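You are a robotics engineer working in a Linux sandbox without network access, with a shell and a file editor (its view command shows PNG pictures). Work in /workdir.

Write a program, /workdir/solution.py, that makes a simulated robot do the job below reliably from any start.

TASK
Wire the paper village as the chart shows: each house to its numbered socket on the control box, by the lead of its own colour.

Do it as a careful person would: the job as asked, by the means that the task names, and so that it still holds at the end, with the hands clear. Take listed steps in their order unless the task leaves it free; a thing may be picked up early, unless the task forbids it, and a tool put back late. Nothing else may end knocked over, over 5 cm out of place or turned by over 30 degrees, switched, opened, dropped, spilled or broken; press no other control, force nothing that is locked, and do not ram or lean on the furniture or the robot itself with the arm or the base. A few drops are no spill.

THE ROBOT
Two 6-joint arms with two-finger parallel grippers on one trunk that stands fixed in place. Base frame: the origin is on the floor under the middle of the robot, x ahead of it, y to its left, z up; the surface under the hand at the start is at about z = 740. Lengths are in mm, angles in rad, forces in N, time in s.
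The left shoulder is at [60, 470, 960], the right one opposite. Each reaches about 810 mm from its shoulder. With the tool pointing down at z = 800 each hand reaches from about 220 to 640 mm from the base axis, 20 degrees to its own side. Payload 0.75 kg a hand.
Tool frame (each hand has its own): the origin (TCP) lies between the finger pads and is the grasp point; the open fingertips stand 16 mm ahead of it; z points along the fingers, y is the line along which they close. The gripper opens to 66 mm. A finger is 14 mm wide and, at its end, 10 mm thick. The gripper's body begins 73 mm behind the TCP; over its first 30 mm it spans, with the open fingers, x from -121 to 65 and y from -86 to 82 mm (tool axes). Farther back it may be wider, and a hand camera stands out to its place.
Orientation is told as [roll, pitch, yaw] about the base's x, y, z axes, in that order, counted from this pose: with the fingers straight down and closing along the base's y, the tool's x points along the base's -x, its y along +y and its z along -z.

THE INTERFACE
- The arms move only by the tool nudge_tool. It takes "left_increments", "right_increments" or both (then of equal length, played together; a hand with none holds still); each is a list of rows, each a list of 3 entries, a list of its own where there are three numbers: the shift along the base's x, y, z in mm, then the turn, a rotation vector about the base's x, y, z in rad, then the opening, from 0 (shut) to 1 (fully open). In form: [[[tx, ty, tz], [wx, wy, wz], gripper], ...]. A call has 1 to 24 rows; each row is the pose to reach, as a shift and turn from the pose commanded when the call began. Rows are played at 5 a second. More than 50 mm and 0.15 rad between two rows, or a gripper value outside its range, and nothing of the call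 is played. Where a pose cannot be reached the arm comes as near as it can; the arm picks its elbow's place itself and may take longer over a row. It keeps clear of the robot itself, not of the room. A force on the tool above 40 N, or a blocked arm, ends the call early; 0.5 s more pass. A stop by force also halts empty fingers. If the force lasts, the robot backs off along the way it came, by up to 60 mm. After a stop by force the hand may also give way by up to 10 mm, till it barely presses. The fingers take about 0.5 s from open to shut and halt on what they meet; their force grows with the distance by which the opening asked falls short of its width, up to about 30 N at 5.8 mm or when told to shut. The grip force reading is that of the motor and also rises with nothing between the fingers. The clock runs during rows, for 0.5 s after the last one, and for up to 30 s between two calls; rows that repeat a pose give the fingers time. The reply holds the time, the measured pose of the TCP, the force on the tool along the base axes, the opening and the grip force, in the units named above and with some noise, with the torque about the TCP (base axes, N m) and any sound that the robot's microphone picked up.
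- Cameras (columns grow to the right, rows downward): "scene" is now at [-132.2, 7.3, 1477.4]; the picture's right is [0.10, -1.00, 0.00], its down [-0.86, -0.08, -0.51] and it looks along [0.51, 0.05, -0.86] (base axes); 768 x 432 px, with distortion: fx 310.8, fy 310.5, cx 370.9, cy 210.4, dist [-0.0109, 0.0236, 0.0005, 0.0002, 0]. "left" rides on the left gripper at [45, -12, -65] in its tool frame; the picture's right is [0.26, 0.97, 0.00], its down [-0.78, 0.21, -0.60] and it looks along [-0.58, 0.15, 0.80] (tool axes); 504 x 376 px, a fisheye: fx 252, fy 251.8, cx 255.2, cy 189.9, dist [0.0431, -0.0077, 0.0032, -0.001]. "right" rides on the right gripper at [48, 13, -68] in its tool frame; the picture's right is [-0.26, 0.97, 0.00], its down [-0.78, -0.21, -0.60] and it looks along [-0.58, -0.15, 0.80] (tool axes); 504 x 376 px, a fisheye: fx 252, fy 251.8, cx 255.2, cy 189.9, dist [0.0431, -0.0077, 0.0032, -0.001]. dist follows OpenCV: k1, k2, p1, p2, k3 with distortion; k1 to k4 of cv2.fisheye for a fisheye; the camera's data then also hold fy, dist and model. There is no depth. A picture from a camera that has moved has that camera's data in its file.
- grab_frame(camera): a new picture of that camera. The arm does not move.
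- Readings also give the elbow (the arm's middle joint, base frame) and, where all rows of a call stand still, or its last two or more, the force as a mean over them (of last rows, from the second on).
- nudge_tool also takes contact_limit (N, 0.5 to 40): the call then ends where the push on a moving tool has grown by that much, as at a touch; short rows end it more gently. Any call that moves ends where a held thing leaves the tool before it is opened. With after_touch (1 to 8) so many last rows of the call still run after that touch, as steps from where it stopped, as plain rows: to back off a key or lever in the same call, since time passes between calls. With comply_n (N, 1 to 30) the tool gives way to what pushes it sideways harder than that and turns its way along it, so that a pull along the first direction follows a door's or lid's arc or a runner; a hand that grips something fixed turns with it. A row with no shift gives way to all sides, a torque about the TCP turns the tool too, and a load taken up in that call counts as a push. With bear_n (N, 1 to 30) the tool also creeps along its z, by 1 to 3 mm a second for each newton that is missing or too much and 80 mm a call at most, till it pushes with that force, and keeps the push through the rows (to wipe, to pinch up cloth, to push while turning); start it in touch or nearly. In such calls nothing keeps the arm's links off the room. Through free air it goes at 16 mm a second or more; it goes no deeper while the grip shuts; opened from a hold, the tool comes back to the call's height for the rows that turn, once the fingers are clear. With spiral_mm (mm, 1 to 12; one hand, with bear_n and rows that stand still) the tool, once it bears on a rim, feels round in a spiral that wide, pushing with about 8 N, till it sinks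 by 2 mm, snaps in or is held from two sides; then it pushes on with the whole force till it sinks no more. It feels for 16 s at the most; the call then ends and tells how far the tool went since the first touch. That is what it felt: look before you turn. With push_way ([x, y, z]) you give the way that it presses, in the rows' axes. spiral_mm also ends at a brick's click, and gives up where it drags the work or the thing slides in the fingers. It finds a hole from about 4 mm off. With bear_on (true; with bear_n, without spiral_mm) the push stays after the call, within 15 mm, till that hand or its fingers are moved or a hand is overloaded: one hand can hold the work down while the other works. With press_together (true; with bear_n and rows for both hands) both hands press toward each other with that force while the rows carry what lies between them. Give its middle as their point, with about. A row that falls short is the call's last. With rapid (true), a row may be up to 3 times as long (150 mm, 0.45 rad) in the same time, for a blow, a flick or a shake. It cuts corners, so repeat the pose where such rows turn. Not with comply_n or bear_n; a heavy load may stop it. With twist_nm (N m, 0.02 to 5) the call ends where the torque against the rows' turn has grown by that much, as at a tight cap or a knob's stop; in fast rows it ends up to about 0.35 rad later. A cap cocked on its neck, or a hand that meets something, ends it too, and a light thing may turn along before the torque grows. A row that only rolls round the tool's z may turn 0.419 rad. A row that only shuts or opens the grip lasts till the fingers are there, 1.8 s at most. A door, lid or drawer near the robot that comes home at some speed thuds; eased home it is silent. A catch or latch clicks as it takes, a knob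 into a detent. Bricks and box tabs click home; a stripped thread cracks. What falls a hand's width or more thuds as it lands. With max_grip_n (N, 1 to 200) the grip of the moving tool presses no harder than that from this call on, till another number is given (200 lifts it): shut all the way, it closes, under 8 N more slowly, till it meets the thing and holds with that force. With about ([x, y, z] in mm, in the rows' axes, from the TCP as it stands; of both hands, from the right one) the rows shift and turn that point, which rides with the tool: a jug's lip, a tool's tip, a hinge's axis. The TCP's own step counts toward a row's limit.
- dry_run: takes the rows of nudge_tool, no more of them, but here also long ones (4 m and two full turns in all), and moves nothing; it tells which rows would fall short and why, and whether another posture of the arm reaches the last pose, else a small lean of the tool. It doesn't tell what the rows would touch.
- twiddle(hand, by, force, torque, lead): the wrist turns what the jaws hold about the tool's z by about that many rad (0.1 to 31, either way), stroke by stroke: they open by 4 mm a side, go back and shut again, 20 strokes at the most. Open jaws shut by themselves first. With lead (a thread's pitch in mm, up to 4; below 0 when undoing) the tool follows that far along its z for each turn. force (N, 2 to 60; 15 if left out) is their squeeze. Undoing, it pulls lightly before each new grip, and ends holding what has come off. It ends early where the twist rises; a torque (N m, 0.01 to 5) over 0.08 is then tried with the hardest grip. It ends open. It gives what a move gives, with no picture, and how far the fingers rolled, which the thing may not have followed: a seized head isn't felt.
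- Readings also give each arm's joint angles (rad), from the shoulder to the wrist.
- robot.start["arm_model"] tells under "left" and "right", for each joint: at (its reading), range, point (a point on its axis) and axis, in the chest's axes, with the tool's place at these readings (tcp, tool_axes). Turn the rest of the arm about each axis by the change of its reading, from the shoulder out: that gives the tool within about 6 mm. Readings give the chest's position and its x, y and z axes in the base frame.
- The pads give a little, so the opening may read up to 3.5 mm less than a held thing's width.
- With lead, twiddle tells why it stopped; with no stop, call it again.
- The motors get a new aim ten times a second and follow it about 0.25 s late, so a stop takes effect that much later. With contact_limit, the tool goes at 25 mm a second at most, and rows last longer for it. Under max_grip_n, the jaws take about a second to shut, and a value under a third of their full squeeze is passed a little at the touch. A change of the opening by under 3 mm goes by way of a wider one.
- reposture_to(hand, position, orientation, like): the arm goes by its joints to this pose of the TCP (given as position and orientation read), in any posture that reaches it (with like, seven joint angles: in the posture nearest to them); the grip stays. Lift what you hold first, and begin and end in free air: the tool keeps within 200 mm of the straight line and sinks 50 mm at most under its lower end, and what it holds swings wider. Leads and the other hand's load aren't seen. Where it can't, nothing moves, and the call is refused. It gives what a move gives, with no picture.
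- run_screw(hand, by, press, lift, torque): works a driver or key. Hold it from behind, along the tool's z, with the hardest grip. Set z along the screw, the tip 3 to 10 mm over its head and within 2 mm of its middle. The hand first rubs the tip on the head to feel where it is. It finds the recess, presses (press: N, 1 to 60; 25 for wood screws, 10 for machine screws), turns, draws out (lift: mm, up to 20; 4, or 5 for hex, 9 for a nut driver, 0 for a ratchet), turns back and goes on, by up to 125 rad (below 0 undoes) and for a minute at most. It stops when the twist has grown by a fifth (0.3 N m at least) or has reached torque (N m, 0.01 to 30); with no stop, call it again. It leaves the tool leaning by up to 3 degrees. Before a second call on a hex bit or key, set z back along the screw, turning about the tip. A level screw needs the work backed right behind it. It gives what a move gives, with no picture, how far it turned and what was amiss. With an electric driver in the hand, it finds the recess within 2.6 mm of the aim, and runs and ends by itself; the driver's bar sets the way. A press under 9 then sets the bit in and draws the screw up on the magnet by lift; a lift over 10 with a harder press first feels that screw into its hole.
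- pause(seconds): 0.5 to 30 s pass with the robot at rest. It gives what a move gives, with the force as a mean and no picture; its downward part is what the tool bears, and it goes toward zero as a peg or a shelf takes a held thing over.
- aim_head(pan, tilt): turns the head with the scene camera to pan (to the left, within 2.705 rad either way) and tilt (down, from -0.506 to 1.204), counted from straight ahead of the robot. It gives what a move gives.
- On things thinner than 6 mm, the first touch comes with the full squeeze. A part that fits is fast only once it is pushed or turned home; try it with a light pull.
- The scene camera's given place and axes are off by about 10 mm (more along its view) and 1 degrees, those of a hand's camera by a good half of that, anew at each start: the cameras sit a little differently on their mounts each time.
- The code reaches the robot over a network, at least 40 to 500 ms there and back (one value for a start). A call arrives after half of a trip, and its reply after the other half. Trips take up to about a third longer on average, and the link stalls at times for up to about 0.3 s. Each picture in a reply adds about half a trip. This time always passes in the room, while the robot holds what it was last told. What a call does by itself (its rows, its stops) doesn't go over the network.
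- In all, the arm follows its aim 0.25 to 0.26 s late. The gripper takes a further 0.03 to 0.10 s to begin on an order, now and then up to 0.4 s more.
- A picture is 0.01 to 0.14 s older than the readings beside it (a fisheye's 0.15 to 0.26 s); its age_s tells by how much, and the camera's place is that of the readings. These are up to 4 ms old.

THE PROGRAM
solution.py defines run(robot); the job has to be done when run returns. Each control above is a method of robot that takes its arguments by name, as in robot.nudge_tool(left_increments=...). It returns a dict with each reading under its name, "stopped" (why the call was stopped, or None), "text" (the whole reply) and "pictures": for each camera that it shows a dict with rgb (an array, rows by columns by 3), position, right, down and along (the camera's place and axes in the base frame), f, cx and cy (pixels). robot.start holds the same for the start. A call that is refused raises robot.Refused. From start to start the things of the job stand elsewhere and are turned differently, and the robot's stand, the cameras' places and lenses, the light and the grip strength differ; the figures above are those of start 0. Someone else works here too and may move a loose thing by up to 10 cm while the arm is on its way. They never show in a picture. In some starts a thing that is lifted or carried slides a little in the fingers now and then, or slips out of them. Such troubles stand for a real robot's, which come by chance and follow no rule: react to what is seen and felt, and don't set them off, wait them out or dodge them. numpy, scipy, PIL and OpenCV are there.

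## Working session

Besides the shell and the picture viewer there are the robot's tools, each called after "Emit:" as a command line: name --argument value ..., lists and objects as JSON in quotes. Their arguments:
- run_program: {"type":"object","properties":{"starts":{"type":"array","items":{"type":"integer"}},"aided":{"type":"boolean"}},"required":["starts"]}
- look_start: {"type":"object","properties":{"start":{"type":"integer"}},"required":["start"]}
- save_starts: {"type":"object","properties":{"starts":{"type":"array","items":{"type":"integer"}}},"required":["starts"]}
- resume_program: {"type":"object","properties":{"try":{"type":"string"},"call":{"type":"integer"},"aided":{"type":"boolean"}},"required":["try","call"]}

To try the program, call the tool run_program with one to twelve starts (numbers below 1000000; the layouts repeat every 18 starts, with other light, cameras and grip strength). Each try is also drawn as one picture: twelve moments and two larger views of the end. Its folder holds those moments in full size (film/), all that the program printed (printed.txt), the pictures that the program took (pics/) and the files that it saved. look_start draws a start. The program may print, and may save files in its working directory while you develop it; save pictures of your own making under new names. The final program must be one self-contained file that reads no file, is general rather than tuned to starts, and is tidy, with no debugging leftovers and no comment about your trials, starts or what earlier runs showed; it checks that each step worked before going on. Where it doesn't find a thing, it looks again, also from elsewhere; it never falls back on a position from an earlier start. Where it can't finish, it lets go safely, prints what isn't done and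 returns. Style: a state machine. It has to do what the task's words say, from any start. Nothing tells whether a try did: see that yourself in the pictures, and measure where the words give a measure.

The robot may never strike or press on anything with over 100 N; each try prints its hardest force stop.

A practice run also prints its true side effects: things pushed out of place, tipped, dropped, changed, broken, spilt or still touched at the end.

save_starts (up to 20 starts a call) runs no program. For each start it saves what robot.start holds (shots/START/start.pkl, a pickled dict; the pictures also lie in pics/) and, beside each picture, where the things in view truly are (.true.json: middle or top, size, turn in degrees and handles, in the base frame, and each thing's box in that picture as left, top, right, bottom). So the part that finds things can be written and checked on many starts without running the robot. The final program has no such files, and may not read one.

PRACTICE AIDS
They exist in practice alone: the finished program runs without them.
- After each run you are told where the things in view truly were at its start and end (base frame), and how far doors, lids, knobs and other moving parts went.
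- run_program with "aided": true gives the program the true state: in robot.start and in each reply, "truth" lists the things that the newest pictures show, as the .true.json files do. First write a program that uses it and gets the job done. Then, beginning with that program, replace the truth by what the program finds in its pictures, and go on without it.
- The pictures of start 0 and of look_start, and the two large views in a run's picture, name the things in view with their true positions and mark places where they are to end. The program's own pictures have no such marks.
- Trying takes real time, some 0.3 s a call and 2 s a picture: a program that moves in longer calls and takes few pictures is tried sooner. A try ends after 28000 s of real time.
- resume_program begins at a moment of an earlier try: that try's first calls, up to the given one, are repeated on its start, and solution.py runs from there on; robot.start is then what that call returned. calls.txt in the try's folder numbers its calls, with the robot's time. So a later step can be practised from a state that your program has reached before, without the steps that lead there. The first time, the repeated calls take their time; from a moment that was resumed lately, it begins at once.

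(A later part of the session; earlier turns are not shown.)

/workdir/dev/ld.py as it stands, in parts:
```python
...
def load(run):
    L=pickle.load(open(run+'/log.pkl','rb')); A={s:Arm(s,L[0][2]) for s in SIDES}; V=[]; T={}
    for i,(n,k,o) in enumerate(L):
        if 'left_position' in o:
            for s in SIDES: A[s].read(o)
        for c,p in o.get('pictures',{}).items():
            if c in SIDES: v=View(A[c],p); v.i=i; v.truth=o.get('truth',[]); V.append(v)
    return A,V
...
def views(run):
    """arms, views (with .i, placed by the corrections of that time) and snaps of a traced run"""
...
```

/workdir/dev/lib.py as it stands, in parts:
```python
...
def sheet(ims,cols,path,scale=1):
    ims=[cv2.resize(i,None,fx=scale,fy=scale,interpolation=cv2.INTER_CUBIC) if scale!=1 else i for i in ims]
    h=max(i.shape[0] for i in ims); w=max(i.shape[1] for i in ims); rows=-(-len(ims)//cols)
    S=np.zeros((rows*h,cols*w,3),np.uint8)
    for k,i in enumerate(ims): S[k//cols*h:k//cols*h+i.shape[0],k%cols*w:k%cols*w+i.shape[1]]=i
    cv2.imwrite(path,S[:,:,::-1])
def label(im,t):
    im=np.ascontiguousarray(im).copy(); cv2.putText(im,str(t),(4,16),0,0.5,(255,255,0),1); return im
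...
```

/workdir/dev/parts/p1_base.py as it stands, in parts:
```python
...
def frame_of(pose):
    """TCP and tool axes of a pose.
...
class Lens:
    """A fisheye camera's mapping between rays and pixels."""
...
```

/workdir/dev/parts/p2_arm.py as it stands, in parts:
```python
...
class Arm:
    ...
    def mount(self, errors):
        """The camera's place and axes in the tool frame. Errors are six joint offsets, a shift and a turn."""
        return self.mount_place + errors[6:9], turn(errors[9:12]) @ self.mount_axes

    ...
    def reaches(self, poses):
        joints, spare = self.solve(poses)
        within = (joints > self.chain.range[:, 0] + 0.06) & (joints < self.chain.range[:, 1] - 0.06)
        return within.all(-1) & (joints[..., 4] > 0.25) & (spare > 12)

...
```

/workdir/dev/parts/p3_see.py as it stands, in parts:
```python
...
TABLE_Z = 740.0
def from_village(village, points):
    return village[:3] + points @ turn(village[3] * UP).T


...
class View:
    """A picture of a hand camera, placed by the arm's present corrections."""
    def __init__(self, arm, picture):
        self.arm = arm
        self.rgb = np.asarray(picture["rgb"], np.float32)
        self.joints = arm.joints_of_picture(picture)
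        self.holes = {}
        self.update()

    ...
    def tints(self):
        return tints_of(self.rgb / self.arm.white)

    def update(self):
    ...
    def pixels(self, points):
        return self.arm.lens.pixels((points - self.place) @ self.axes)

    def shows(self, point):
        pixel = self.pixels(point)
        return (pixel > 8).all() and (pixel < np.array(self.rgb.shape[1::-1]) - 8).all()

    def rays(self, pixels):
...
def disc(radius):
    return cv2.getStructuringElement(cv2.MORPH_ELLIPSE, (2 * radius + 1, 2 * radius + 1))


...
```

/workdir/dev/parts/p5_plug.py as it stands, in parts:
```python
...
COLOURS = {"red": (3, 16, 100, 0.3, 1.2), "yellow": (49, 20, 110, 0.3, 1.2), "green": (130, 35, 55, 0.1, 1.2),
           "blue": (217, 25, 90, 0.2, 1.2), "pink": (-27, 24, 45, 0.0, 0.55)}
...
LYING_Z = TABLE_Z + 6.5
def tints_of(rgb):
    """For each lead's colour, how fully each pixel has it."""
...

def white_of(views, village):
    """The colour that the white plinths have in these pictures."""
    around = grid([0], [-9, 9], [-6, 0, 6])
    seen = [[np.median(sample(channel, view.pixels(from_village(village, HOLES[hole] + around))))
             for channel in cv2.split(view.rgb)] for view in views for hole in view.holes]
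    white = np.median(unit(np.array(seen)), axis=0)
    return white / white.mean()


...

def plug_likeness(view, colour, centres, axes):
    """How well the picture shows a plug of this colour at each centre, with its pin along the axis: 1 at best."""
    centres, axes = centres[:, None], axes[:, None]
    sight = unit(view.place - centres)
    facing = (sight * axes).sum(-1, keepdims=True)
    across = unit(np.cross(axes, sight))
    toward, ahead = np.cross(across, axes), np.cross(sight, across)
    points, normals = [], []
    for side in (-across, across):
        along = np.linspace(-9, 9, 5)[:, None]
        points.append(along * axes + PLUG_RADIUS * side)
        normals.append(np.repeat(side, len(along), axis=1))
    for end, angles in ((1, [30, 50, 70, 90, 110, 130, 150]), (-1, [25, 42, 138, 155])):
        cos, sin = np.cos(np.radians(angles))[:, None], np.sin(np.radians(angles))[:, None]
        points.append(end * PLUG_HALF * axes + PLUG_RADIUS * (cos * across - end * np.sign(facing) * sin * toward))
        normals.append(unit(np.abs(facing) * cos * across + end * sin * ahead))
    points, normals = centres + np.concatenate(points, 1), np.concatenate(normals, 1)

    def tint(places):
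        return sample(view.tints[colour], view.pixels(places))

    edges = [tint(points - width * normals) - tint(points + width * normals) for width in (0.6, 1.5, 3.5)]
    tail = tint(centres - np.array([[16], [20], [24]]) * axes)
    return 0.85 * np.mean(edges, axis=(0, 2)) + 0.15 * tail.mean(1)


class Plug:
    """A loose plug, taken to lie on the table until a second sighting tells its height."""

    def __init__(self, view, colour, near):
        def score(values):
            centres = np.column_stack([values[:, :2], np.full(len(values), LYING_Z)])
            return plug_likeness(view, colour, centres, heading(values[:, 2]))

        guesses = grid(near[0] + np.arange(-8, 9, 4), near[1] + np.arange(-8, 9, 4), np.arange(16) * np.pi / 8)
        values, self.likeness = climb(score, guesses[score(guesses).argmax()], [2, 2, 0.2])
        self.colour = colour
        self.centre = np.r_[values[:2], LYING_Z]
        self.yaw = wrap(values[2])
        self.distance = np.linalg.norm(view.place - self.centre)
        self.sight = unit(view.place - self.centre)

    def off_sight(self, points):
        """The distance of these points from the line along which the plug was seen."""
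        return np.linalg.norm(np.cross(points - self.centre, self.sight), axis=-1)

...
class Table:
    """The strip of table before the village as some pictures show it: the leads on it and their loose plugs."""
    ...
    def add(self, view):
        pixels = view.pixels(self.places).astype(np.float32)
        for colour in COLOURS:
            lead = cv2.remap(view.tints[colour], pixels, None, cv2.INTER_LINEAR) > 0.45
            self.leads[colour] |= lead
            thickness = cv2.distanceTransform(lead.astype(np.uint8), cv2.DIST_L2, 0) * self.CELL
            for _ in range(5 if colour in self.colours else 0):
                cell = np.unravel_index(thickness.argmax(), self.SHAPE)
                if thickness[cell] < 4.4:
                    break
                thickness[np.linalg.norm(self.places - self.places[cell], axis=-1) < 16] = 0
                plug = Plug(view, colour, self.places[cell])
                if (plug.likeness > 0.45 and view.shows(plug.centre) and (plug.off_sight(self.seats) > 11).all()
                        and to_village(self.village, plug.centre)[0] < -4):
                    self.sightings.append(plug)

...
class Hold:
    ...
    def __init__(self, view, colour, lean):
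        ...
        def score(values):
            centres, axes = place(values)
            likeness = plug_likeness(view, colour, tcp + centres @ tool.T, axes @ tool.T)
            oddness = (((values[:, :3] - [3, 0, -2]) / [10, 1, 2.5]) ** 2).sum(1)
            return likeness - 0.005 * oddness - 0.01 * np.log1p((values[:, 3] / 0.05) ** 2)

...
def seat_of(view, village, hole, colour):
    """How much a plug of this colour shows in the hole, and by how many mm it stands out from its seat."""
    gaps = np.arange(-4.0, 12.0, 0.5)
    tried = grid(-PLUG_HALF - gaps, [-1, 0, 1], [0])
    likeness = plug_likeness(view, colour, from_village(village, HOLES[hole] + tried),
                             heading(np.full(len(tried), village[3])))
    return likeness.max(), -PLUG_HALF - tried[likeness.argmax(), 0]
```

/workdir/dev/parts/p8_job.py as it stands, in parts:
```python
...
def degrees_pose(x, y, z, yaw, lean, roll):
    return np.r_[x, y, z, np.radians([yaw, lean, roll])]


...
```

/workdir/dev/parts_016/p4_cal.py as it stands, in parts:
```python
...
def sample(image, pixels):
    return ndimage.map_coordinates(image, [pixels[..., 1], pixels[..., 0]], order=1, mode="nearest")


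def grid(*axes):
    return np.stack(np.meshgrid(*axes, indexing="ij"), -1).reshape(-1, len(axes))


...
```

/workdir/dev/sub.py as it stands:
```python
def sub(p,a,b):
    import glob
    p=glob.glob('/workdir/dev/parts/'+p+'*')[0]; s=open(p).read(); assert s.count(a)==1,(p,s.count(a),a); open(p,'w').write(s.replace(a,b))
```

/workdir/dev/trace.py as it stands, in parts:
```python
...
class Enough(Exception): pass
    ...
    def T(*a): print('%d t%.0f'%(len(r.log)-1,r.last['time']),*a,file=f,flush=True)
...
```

View /workdir/dev/v/h.png

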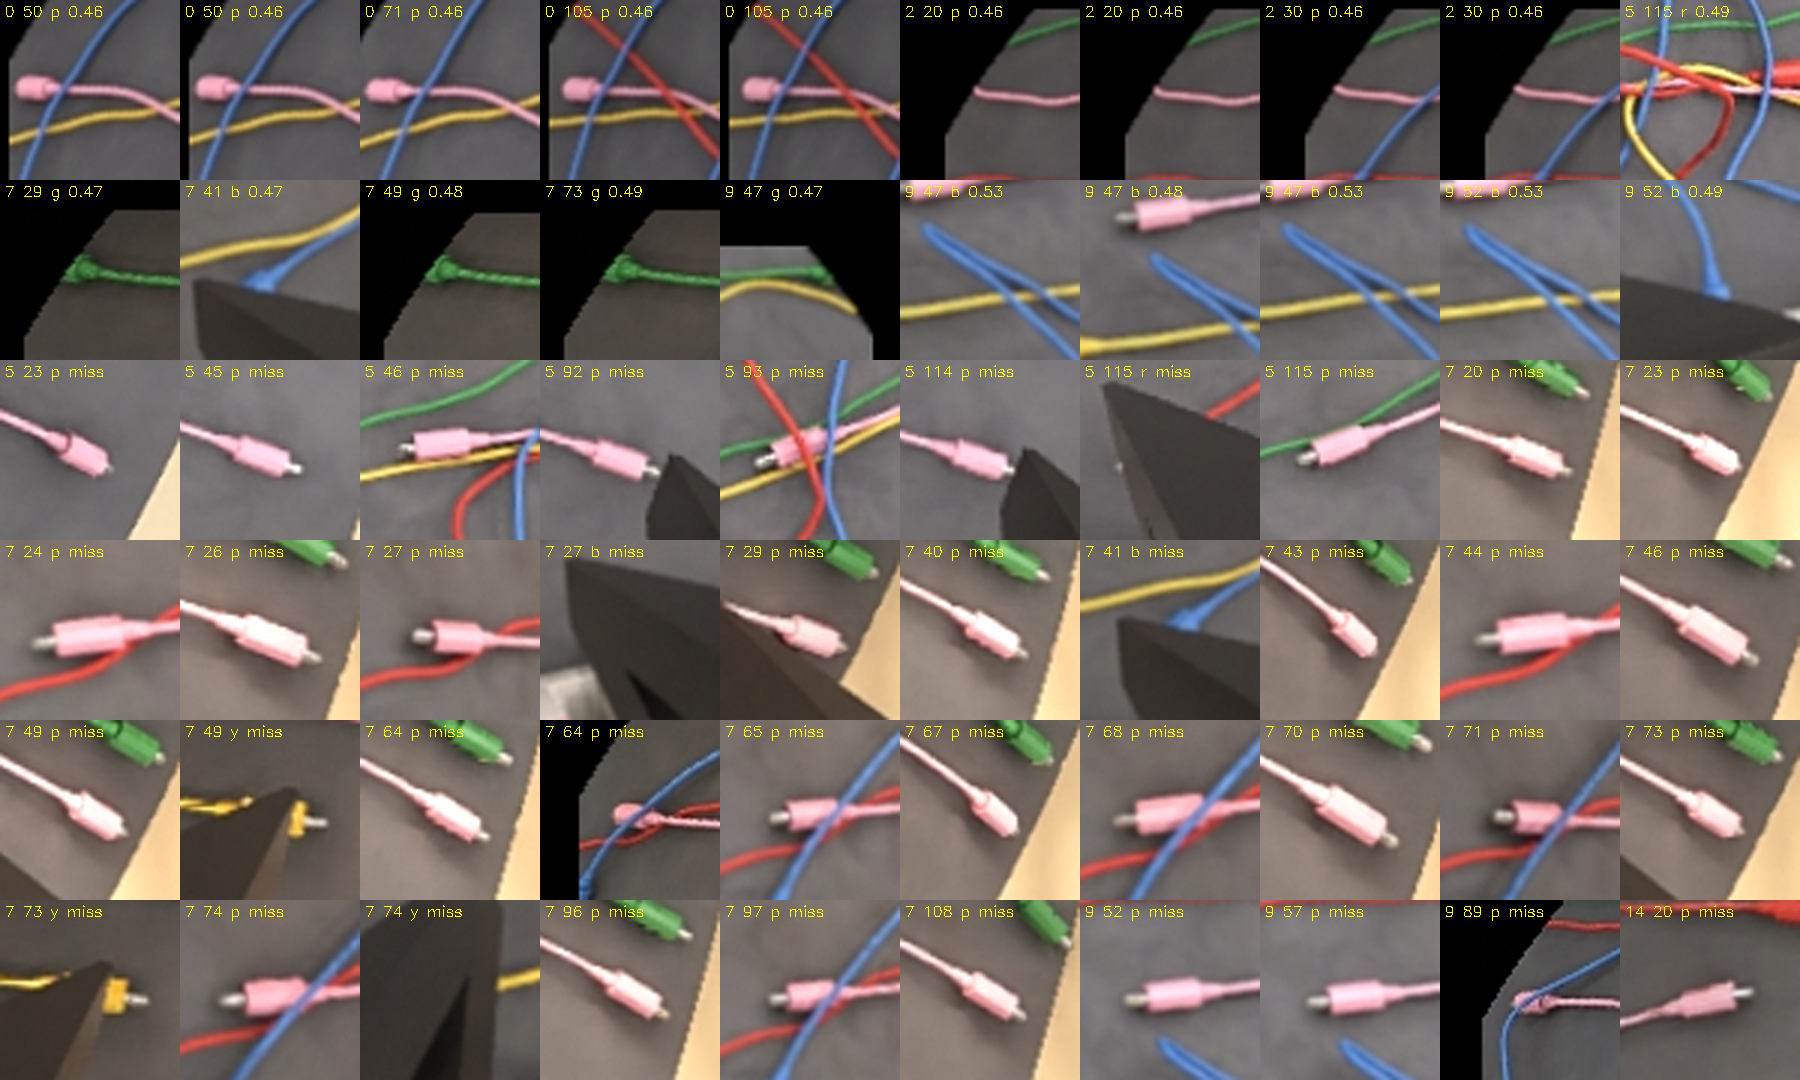

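```bash
cd /workdir/dev; cat > mk_tab.py <<'E'
from ld import *
# data set of table views (uint8) with truth
out=[]
for run in sys.argv[1:]:
    A,get,L,S=views(run); st=[(s[0],s[1]) for s in S]
    idx=[i for i,l in enumerate(L) if l[0]=='grab_frame' and [n for k,n in st if k<i][-1] in('look_over_table','approach')]
    for i in idx[::max(1,len(idx)//10)]:
        v=get(i); out.append(dict(run=run,i=i,rgb=v.rgb.astype(np.uint8),place=v.place,axes=v.axes,lens=v.arm.lens.__dict__,white=v.arm.white,village=v.village,seated=v.seated,truth=[t for t in v.truth if 'plug' in t['name']]))
C=pickle.load(open('cal.pkl','rb'))
for k,(A,V,vil) in enumerate(C):
    W={a:white_of([v for v in V if v.arm is a],vil) for a in A.values()}
    for v in V[-4:]:
        out.append(dict(run='cal_start%d'%k,i=v.i,rgb=v.rgb.astype(np.uint8),place=v.place,axes=v.axes,lens=v.arm.lens.__dict__,white=W[v.arm],village=vil,seated=set(),truth=[t for t in v.truth if 'plug' in t['name']]))
pickle.dump(out,open('tab.pkl','wb')); print(len(out))
E
python mk_tab.py 017_start{0,2,5,7,9,14}; cat > tab.py <<'E'
from ld import *
class Dummy: pass
def view(d):
    v=View.__new__(View); a=v.arm=Dummy(); a.lens=Lens.__new__(Lens); a.lens.__dict__=d['lens']; a.white=d['white']
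    v.rgb=d['rgb'].astype(np.float32); v.place,v.axes=d['place'],d['axes']; v.truth=d['truth']; v.village=d['village']; v.seated=d['seated']; v.name='%s %d'%(d['run'][9:],d['i']); return v
DS=pickle.load(open('/workdir/dev/tab.pkl','rb'))
E
cat > t18.py <<'E'
from tab import *
np.set_printoptions(precision=2)
rows=[]
for d in DS:
    v=view(d)
    for t in v.truth:
        c=np.array(t['centre'],float)
        if t['name']!='pink plug' or c[2]>765 or not v.shows(c): continue
        px=v.pixels(c).astype(int); b=v.rgb[max(0,px[1]-7):px[1]+8,max(0,px[0]-7):px[0]+8].reshape(-1,3)
        b=b[b.min(1)>0.8*b.min(1).max()]; m=np.median(b,0); 
        if m.max()<110: continue
        w=m/d['white']; h=cv2.cvtColor(np.float32(w[None,None]),cv2.COLOR_RGB2HSV)[0,0]
        ring=v.rgb[max(0,px[1]-20):px[1]+21,max(0,px[0]-20):px[0]+21].reshape(-1,3)
        rows.append((float(tints_of(w[None,None])['pink'][0,0]),v.name,m,d['white'],h,np.median(ring,0)))
rows.sort(key=lambda r:r[0]); print(len(rows))
for r in rows[:60:2]+rows[60::15]: print('%.2f'%r[0],*r[1:])
E
python t18.py
```

```text
162
174
0.00 5 119 [255. 234. 249.] [1.05 1.   0.94] [256.63   0.12 264.45] [137. 131. 133.]
0.00 7 29 [252. 222. 218.] [1.14 1.01 0.86] [241.68   0.13 254.15] [101.  88.  81.]
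0.00 7 70 [255. 244. 240.] [1.14 1.01 0.86] [220.2   0.2 279.8] [124. 109. 102.]
0.00 7 14 [255. 246. 242.] [1.14 1.01 0.85] [220.28   0.22 285.31] [120. 104.  96.]
0.00 8 17 [255. 242. 248.] [1.09 1.01 0.9 ] [232.45   0.15 276.47] [83. 74. 64.]
0.00 16 15 [125.5 118.  114.5] [1.06 1.   0.94] [241.     0.03 121.95] [66. 62. 57.]
0.00 1 17 [255. 230. 247.] [1.05 1.   0.94] [262.67   0.12 261.85] [135. 129. 131.]
0.00 1 14 [255. 228. 245.] [1.05 1.   0.94] [266.48   0.12 259.73] [138. 131. 132.]
0.00 12 17 [255. 215. 227.] [1.09 0.99 0.92] [276.34   0.12 245.75] [129. 117. 116.]
0.00 5 18 [255. 218. 238.] [1.06 1.   0.95] [281.55   0.13 251.52] [106.  97.  95.]
0.00 5 45 [255. 217. 235.] [1.05 1.   0.94] [286.03   0.13 249.58] [121. 117. 119.]
0.00 9 89 [204. 171. 192.] [1.03 1.01 0.96] [294.71   0.15 199.93] [80. 79. 81.]
0.01 5 114 [255.  213.5 229. ] [1.05 1.   0.94] [297.23   0.13 243.21] [115. 110. 112.]
0.06 16 14 [239.5 186.5 194. ] [1.1 1.  0.9] [302.48   0.14 217.02] [75. 67. 59.]
0.10 5 46 [255.  210.  227.5] [1.06 1.   0.95] [303.82   0.13 241.7 ] [115. 108. 105.]
0.13 5 14 [255. 208. 225.] [1.06 1.   0.94] [304.38   0.14 241.7 ] [109. 105. 107.]
0.20 1 18 [242. 200. 205.] [1.07 1.01 0.92] [307.17   0.12 225.58] [110. 103.  98.]
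0.24 5 92 [255. 209. 224.] [1.05 1.   0.94] [306.97   0.14 241.8 ] [116. 110. 113.]
0.31 5 75 [251.  209.  221.5] [1.06 1.   0.95] [309.62   0.12 237.91] [115. 108. 110.]
0.49 0 17 [236. 191. 209.] [1.05 1.   0.96] [311.91   0.15 225.25] [102.  98. 102.]
0.56 17 18 [237. 193. 203.] [1.06 1.   0.94] [314.4    0.14 223.86] [105.  98.  93.]
0.65 9 46 [255. 210. 228.] [1.03 1.01 0.96] [314.6    0.15 246.62] [114. 111. 113.]
0.73 9 20 [255. 210. 226.] [1.03 1.01 0.96] [317.91   0.15 246.62] [111. 109. 110.]
0.74 14 14 [255. 193. 203.] [1.08 1.01 0.9 ] [314.95   0.19 235.69] [103.  97.  94.]
0.79 9 47 [249.  200.5 215.5] [1.04 1.   0.96] [322.77   0.16 239.31] [110. 106. 107.]
0.81 5 21 [240.5 185.  203. ] [1.06 1.   0.95] [319.96   0.19 227.95] [97. 91. 89.]
0.82 10 14 [155.5 110.5 121.5] [1.04 1.01 0.96] [334.7    0.27 150.04] [63. 59. 55.]
0.83 9 24 [254. 201. 219.] [1.04 1.   0.96] [322.11   0.18 244.11] [109. 104. 106.]
0.83 7 20 [243. 165. 171.] [1.14 1.01 0.86] [317.41   0.23 213.78] [83. 77. 72.]
0.84 9 68 [251. 201. 217.] [1.03 1.01 0.96] [323.48   0.18 242.75] [104. 102. 103.]
0.85 9 56 [253.  202.5 217. ] [1.03 1.01 0.96] [325.92   0.18 244.68] [107. 105. 107.]
0.89 9 17 [235. 179. 194.] [1.04 1.01 0.95] [326.87   0.22 226.08] [92. 89. 91.]
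0.91 0 105 [216.5 154.  173. ] [1.04 0.99 0.97] [332.58   0.25 207.8 ] [79. 74. 77.]
0.93 0 20 [244. 176. 197.] [1.04 0.99 0.97] [331.78   0.24 234.2 ] [99. 96. 99.]
0.94 0 96 [255.  188.5 211.5] [1.03 1.   0.98] [331.74   0.24 248.67] [97. 96. 99.]
0.95 0 18 [254. 186. 210.] [1.02 1.   0.98] [332.07   0.25 248.02] [ 99.  97. 100.]
0.95 2 30 [245. 166. 180.] [1.06 1.   0.95] [337.93   0.28 231.43] [97. 87. 88.]
0.96 13 17 [253. 186. 215.] [1.   1.01 1.  ] [333.31   0.27 254.18] [ 95.  99. 106.]
```

```bash
cd /workdir/dev; cat > t19.py <<'E'
from tab import *
import ld
def evaluate(cols,show=False):
    out=[]; ims=[]; miss=[]
    for d in DS:
        v=view(d); T=Table(v.village,v.seated,cols); T.add(v); tr=[t for t in v.truth if t['name'].split()[0] in cols]
        def crop(p,t):
            px=v.pixels(np.array(p,float)).astype(int); im=np.pad(v.rgb.astype(np.uint8),((30,30),(30,30),(0,0)))[px[1]:px[1]+60,px[0]:px[0]+60]
            return label(cv2.resize(im,(150,150),interpolation=cv2.INTER_CUBIC),t)
        for p in T.sightings:
            e=min([p.off_sight(np.array(t['centre'],float)) for t in tr if t['name'].startswith(p.colour)]+[99])
            out.append((e<13,p.likeness))
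            if e>=13: ims.append((p.likeness,crop(p.centre,'%s %s %.2f'%(v.name,p.colour[0],p.likeness))))
        for t in tr:
            c=np.array(t['centre'],float); px=v.pixels(c)
            if c[2]<770 and v.shows(c) and not any(t['name'].startswith(p.colour) and p.off_sight(c)<13 for p in T.sightings) and v.rgb[int(px[1]),int(px[0])].max()>70: miss.append(crop(c,'%s %s miss'%(v.name,t['name'][0])))
    o=np.array(out); print(len(o),np.percentile(o[o[:,0]>0,1],[1,5,25,50,90])*100,'false',(o[:,0]==0).sum(),np.sort(o[o[:,0]==0,1])[-6:]*100,'miss',len(miss),flush=True)
    ims.sort(key=lambda r:-r[0])
    if show: sheet([i[1] for i in ims[:24]]+miss[:48],12,'v/h.png')
if __name__=='__main__':
  for pw,pale in((1,0),(.5,0),(.5,1)):
    def tints(s):
        top=s.rgb.max(2,keepdims=True)
        rgb=s.rgb/s.arm.white**(pw*np.clip((250-top)/30,0,1)); t=tints_of(rgb)
        if pale:
            r,g,b=cv2.split(s.rgb); t['pink']=np.maximum(t['pink'],np.clip(np.minimum(r-235,np.minimum(g-170,b-g+20))/15,0,1))
        return t
    View.tints=cached_property(tints); View.tints.__set_name__(View,'tints')
    evaluate(['pink'],pale)
E
time python t19.py
```

```text
292 [46.4 48.9 55.5 59.3 69.3] false 13 [46.2 46.5 47.8 48.  48.6 48.6] miss 22
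308 [45.5 47.7 54.  58.2 68.4] false 21 [48.9 49.  49.1 49.4 50.  51. ] miss 19
324 [46.  48.5 55.8 60.1 69.3] false 26 [49.4 50.  51.  52.4 53.4 57.2] miss 15
real	3m3.213s
user	3m6.586s
sys	0m5.520s
```

View /workdir/dev/v/h.png

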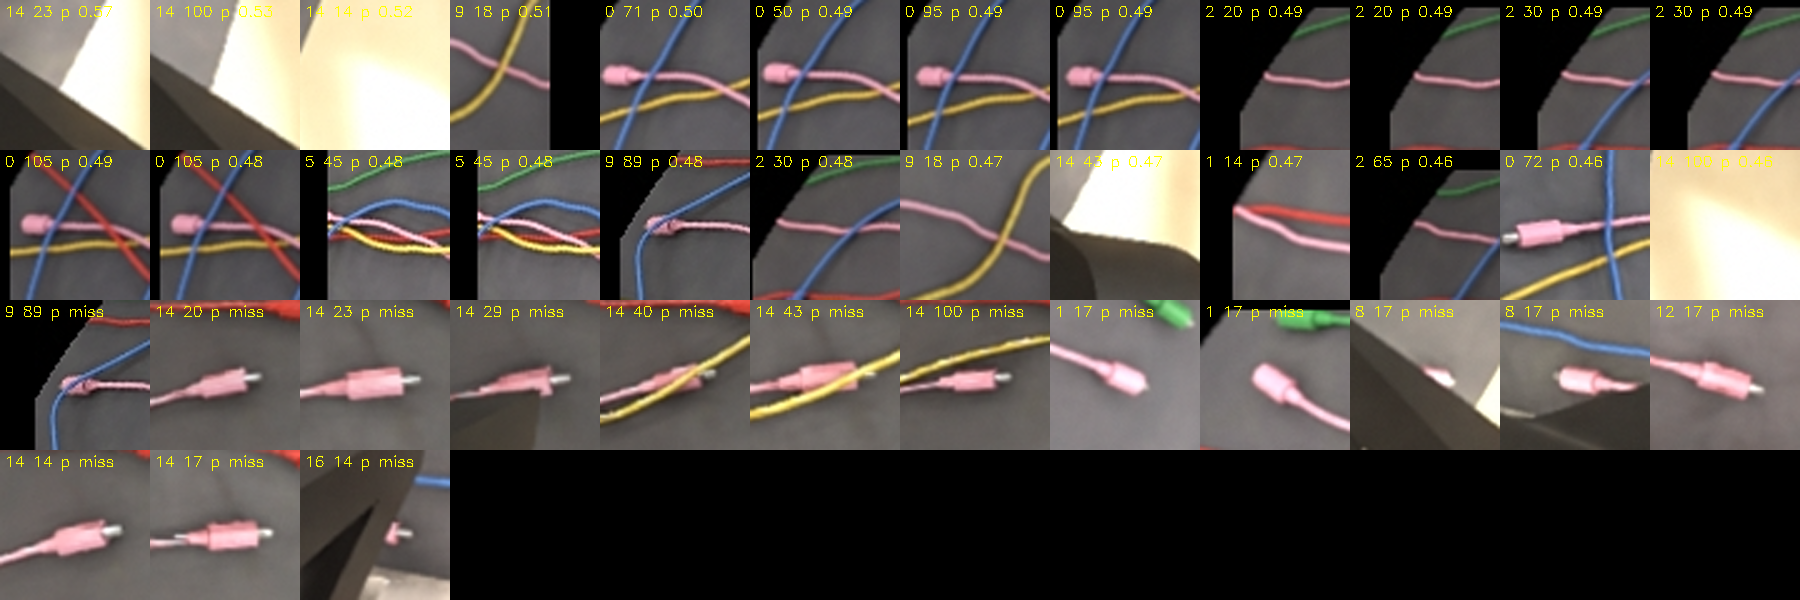

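```bash
cd /workdir/dev; python - <<'E'
from sub import sub
sub('p3','''        return tints_of(self.rgb / self.arm.white)
''','''        unclipped = np.clip((250 - self.rgb.max(2, keepdims=True)) / 30, 0, 1)
        return tints_of(self.rgb / self.arm.white**unclipped)
''')
sub('p3','''        pixel = self.pixels(point)
        return (pixel > 8).all() and (pixel < np.array(self.rgb.shape[1::-1]) - 8).all()
''','''        middle = np.array(self.rgb.shape[1::-1]) / 2
        offset = self.pixels(point) - middle
        return abs(offset[1]) < middle[1] - 10 and np.linalg.norm(offset) < middle[0] - 20
''')
sub('p5','''def white_of(''','''def glare_of(rgb):
    """How fully each pixel belongs to something small and pink that strong light has washed out."""
    red, green, blue = cv2.split(rgb)
    glare = np.clip(np.min([red - 225, green - 165, blue - green + 18], axis=0) / 15, 0, 1)
    return np.maximum(glare - cv2.dilate(cv2.erode(glare, disc(12)), disc(30)), 0)


def white_of(''')
sub('p5','''def plug_likeness(view, colour, centres, axes):
    """How well the picture shows a plug of this colour at each centre, with its pin along the axis: 1 at best."""''','''def plug_likeness(view, tint, centres, axes):
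    """How well the picture shows a plug of this tint at each centre, with its pin along the axis: 1 at best."""''')
sub('p5','''    def tint(places):
        return sample(view.tints[colour], view.pixels(places))

    edges = [tint(points - width * normals) - tint(points + width * normals) for width in (0.6, 1.5, 3.5)]
    tail = tint(centres - np.array([[16], [20], [24]]) * axes)''','''    def at(places):
        return sample(tint, view.pixels(places))

    edges = [at(points - width * normals) - at(points + width * normals) for width in (0.6, 1.5, 3.5)]
    tail = at(centres - np.array([[16], [20], [24]]) * axes)''')
sub('p5','def __init__(self, view, colour, near):','def __init__(self, view, colour, tint, near):')
sub('p5','return plug_likeness(view, colour, centres, heading','return plug_likeness(view, tint, centres, heading')
sub('p5','''        for colour in COLOURS:
            lead = cv2.remap(view.tints[colour], pixels''','''        for colour, tint in dict(view.tints, pink=np.maximum(view.tints["pink"], glare_of(view.rgb))).items():
            lead = cv2.remap(tint, pixels''')
sub('p5','Plug(view, colour, self.places[cell])','Plug(view, colour, tint, self.places[cell])')
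sub('p5','plug_likeness(view, colour, tcp +','plug_likeness(view, view.tints[colour], tcp +')
sub('p5','plug_likeness(view, colour, from_village','plug_likeness(view, view.tints[colour], from_village')
E
python - <<'E'
from t19 import *
evaluate(list(COLOURS),True)
E
```

```text
1138 [46.8 51.9 61.6 65.7 73.6] false 32 [55.5 57.4 57.4 57.8 59.3 62.1] miss 22
```

View /workdir/dev/v/h.png

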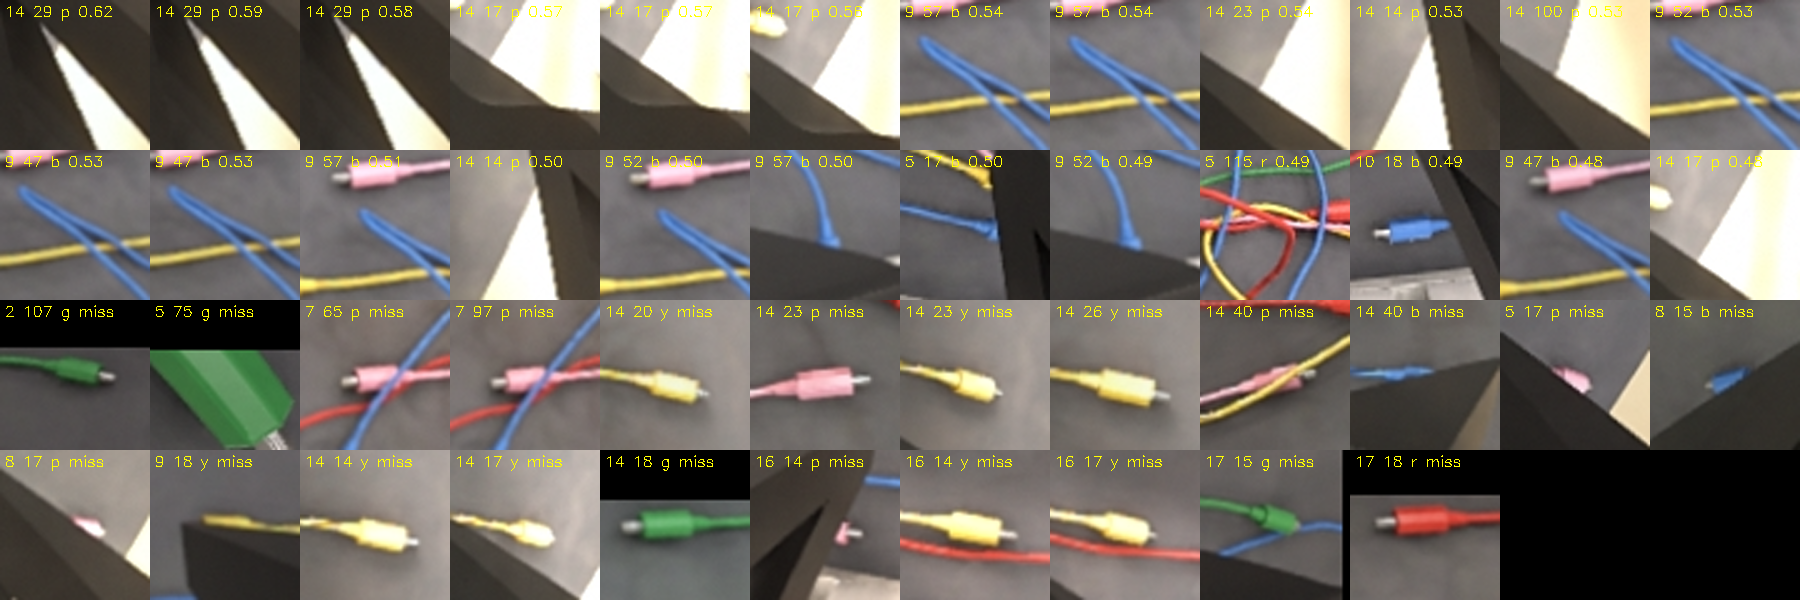

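```bash
cd /workdir/dev; cat > t20.py <<'E'
from tab import *
ims=[]
for nm in ('14 20','7 20','5 20','2 20','9 20','0 20'):
    vs=[view(d) for d in DS if d['run']=='017_start'+nm.split()[0]]
    g=grid(np.arange(60,-420,-1.5),np.arange(620,-720,-1.5),[0]).reshape(320,-1,3); acc=[]
    for v in vs[:6]:
        P=from_village(v.village,g); px=v.pixels(P).astype(np.float32); im=cv2.remap(v.rgb,px,None,cv2.INTER_LINEAR); im[((P-v.place)@v.axes)[...,2]<0]=0; acc.append(im)
    im=np.max(acc,0).astype(np.uint8)
    for y in range(-600,601,100): cv2.line(im,(int((620-y)/1.5),300),(int((620-y)/1.5),320),(0,255,255),1); cv2.putText(im,str(y),(int((620-y)/1.5),298),0,.35,(0,255,255))
    for x in range(0,-401,-100): cv2.line(im,(0,int((60-x)/1.5)),(30,int((60-x)/1.5)),(0,255,255),1)
    ims.append(label(im,nm.split()[0]+' '+str(np.round(v.village[:2]))))
sheet(ims,2,'v/h.png')
E
python t20.py
```

```text
(no output)
```

View /workdir/dev/v/h.png

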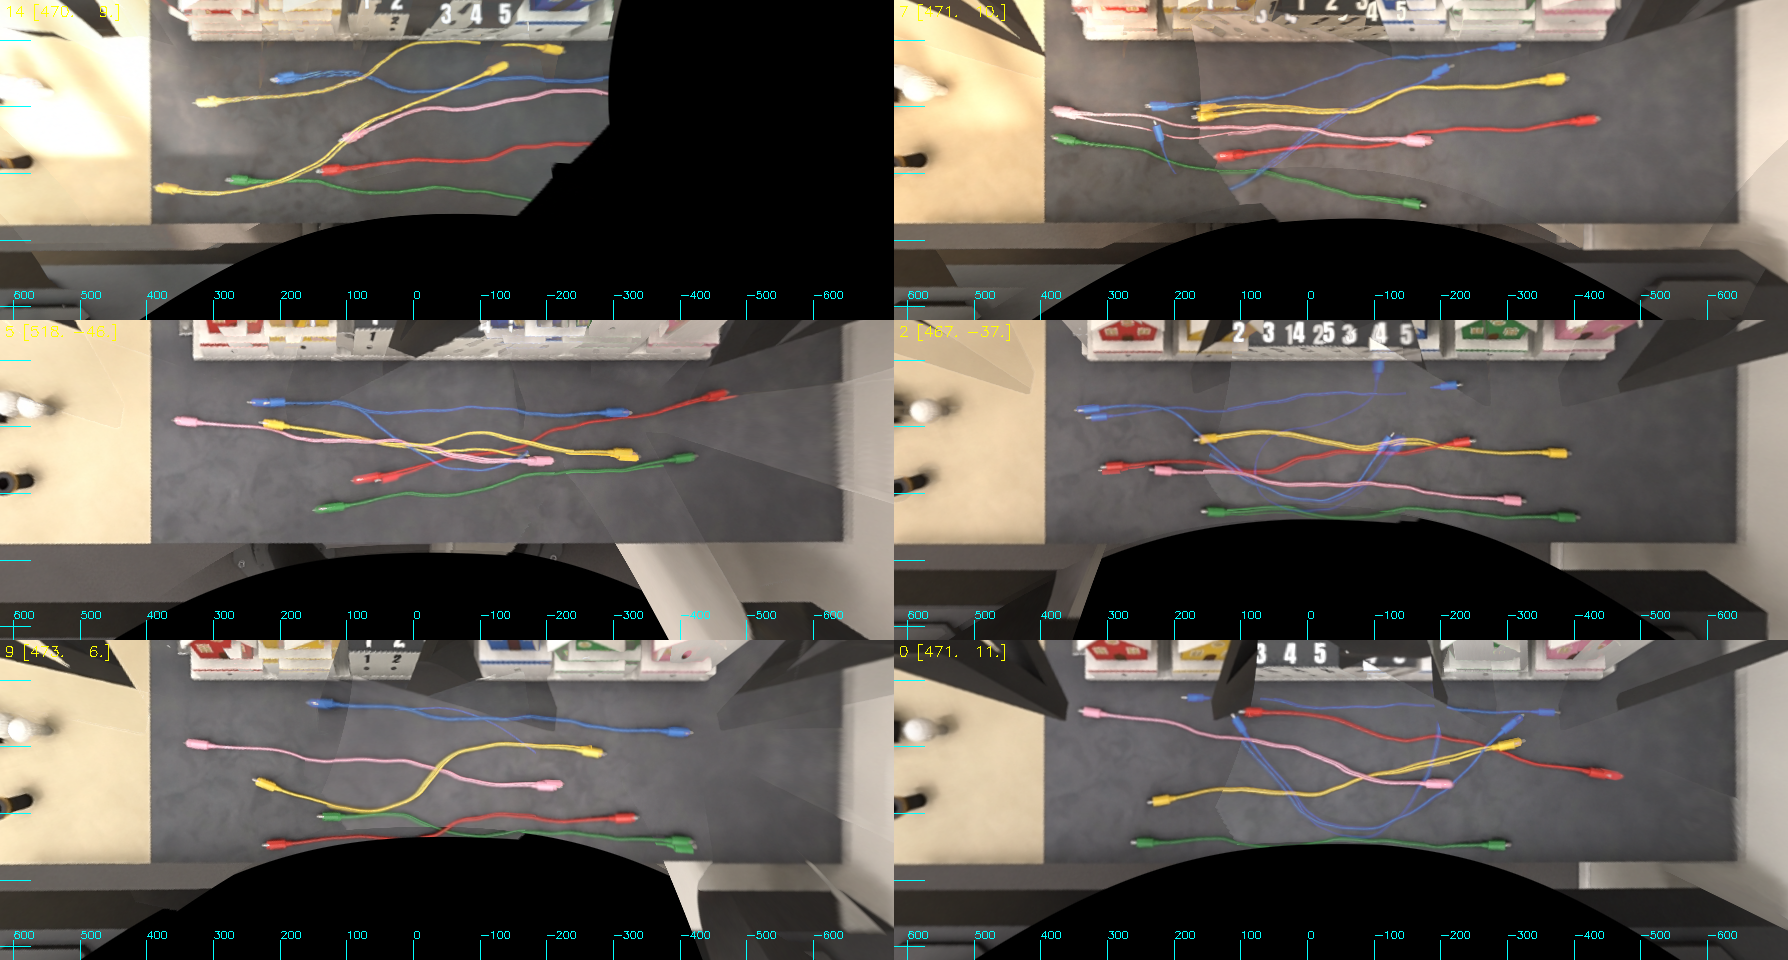

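```bash
cd /workdir/dev; python - <<'E'
from sub import sub
sub('p3','HOLE_Z = 33.0','HOLE_Z = 34.0')
sub('p3','TABLE_Z = 740.0','TABLE_Z = 740.0\nTABLE_DEPTH = 272.0')
sub('p5','''    """How fully each pixel belongs to something small and pink that strong light has washed out."""
    red, green, blue = cv2.split(rgb)
    glare = np.clip(np.min([red - 225, green - 165, blue - green + 18], axis=0) / 15, 0, 1)
    return np.maximum(glare - cv2.dilate(cv2.erode(glare, disc(12)), disc(30)), 0)
''','''    """The tints of the light colours where strong light washes them out. They hold on the dark table alone."""
    red, green, blue = cv2.split(rgb)
    return {"pink": np.clip(np.min([red - 225, green - 165, blue - green + 18], axis=0) / 15, 0, 1),
            "yellow": np.clip(np.min([red - 205, green - 190, green - blue - 25], axis=0) / 20, 0, 1)}
''')
sub('p5','''        for colour, tint in dict(view.tints, pink=np.maximum(view.tints["pink"], glare_of(view.rgb))).items():
''','''        glare = glare_of(view.rgb)
        for colour in COLOURS:
            tint = np.maximum(view.tints[colour], glare.get(colour, 0))
''')
sub('p5','''    CORNER = np.array([-340.0, -620.0, LYING_Z - TABLE_Z])
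    SHAPE = (224, 740)''','''    CORNER = np.array([-TABLE_DEPTH - 18, -620.0, LYING_Z - TABLE_Z])
    SHAPE = (191, 676)''')
E
sed -i 's/^from t19 import/from t19 import/' t19.py; python - <<'E'
from t19 import *
for d in DS: d['village']=d['village']-[0,0,1,0]
evaluate(list(COLOURS),True)
E
```

```text
1139 [46.2 51.  61.7 66.1 74.2] false 30 [52.4 52.8 52.8 52.8 54.  55.5] miss 16
```

View /workdir/dev/v/h.png

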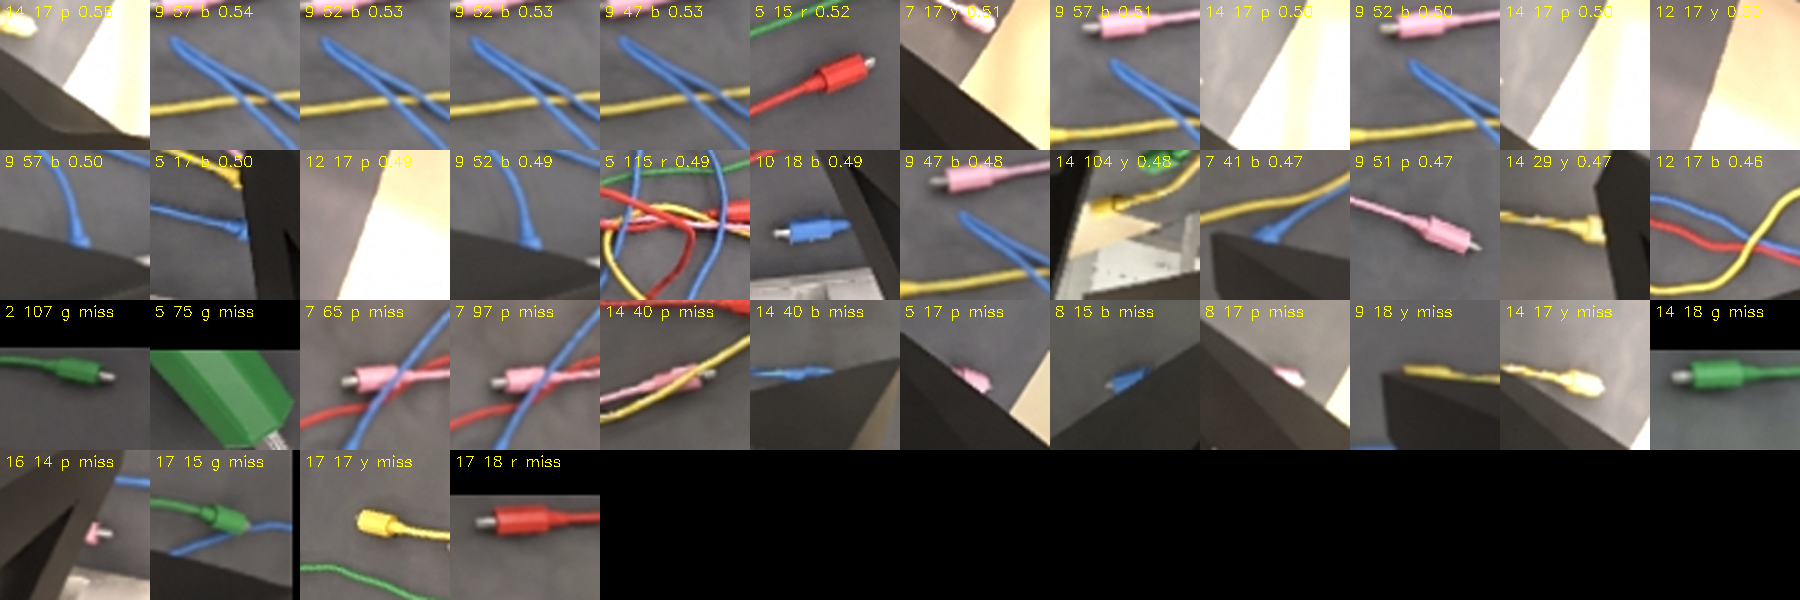

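```bash
cd /workdir/dev; cat > t21.py <<'E'
from ld import *
C=[(A,vil) for A,V,vil in pickle.load(open('cal.pkl','rb'))]
for A,_ in C:
    for a in A.values(): a.sightings=[]; 
pickle.dump(C,open('arms.pkl','wb'))
cells=grid(np.arange(-262,-9,21),np.arange(-480,391,30),[6.5])
def seen(A,vil,p):
    x,y,z,yaw,lean=p; out=[]; ok=True
    for a in A.values():
        pose=degrees_pose(*from_village(vil,np.array([x,-55+a.sign*y,z-740])),a.sign*yaw,lean,0); ok&=bool(a.reaches(pose))
        tcp,tool=frame_of(pose); pl,ax=a.mount(a.errors); P=(from_village(vil,cells)-tcp)@tool-pl
        px=a.lens.pixels(P@ax)-[252,188]; tip=np.array([9,0,18])-pl
        vis=(np.abs(px[:,1])<172)&(np.linalg.norm(px,axis=1)<228)&(P[:,0]*tip[2]-P[:,2]*tip[0]>8*tip[2])
        out.append(vis*np.clip((560-np.linalg.norm(P,axis=1))/150,0,1))
    return np.max(out,0)*ok
G=grid([-130,-100,-70,-40],[200,240,280],[960,1000,1040],[-15,0,15],[-25,-18,-11,-4])
S=np.array([np.concatenate([seen(A,vil,p) for A,vil in C[::2]]) for p in G])
m=S.mean(1)
for i in np.argsort(-m)[:8]: print(G[i],round(m[i],3))
print('old',np.mean([seen(A,vil,[400-vil[0],270,1000,0,-22]) for A,vil in C]))
b=S[m.argmax()]
for k in range(2):
    m=np.maximum(S,b).mean(1)+.02*S.mean(1); print('next',G[m.argmax()],np.maximum(S[m.argmax()],b).mean()); b=np.maximum(S[m.argmax()],b)
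E
python t21.py
```

```text
[-130  200 1040    0   -4] 0.652
[-130  200 1040  -15   -4] 0.646
[-100  240 1040    0   -4] 0.641
[-130  240 1040    0   -4] 0.631
[-130  200 1000    0   -4] 0.627
[-130  240 1040  -15   -4] 0.626
[-100  240 1040    0  -11] 0.623
[-130  200 1040   15   -4] 0.621
old 0.5603378094256203
next [-130  240 1000  -15  -18] 0.835063507408256
next [-40 240 960   0  -4] 0.9923710683967378
```

```bash
cd /workdir/dev; cat > t21.py <<'E'
from ld import *
C=pickle.load(open('arms.pkl','rb'))
cells=grid(np.arange(-262,-9,14),np.arange(-470,391,20),[6.5])
def mask(a,o):
    m=np.zeros((376,504),np.uint8); pl,ax=a.mount(a.errors)
    for sy in(-1,1):
        P=np.array([[sx*(7+.3*b)-(.1*b if sx<0 else 0),sy*(o/2+w*(9+.3*b)),16-b] for b in range(0,75,8) for sx in(-1,1) for w in(0,1)])
        cv2.fillConvexPoly(m,cv2.convexHull(a.lens.pixels((P-pl)@ax).astype(np.int32)),1)
    m[330:]=1
    return cv2.dilate(m,disc(12))
for A,_ in C:
    for a in A.values(): a.masks={o:mask(a,o) for o in(0,22,66)}
def seen(A,vil,p,o):
    x,y,z,yaw,lean=p; out=[]; ok=True
    for a in A.values():
        pose=degrees_pose(*from_village(vil,np.array([x,-55+a.sign*y,z-740])),a.sign*yaw,lean,0); ok&=bool(a.reaches(pose))
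        tcp,tool=frame_of(pose); pl,ax=a.mount(a.errors); P=(from_village(vil,cells)-tcp)@tool-pl
        q=a.lens.pixels(P@ax); px=q-[252,188]
        vis=(np.abs(px[:,1])<172)&(np.linalg.norm(px,axis=1)<228)&(sample(a.masks[o],q)==0)
        out.append(vis*np.clip((580-np.linalg.norm(P,axis=1))/150,0,1))
    return np.max(out,0)*ok
G=grid([-130,-100,-70,-40],[180,220,260],[960,1000,1040],[-15,0,15],[-32,-25,-18,-11])
for o in (22,66):
  S=np.array([np.concatenate([seen(A,vil,p,o) for A,vil in C[::3]]) for p in G])
  m=S.mean(1)
  for i in np.argsort(-m)[:5]: print(o,G[i],round(m[i],3))
  print('old',np.mean([seen(A,vil,[400-vil[0],270,1000,0,-22],o) for A,vil in C]))
  b=S[m.argmax()]
  for k in range(2):
    m=np.maximum(S,b).mean(1)+.02*S.mean(1); print('next',G[m.argmax()],np.maximum(S[m.argmax()],b).mean()); b=np.maximum(S[m.argmax()],b)
E
python t21.py
```

```text
22 [-130  220 1040  -15  -11] 0.76
22 [-130  220 1040    0  -11] 0.736
22 [-130  260 1040  -15  -11] 0.724
22 [-100  260 1040    0  -18] 0.715
22 [-130  220 1000  -15  -11] 0.715
old 0.6889325819819576
next [-40 260 960   0 -11] 0.9399274229152706
next [-130  260 1000   15  -32] 0.9947701707820634
66 [-130  220 1040  -15  -11] 0.823
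66 [-100  260 1040   15  -25] 0.812
66 [-130  220 1040   15  -18] 0.811
66 [-130  220 1040    0  -11] 0.809
66 [-130  260 1040   15  -18] 0.804
old 0.7405682052022341
next [-100  260 1040   15  -18] 0.9594334254805185
next [-130  220 1000  -15  -18] 0.9817290429583312
```

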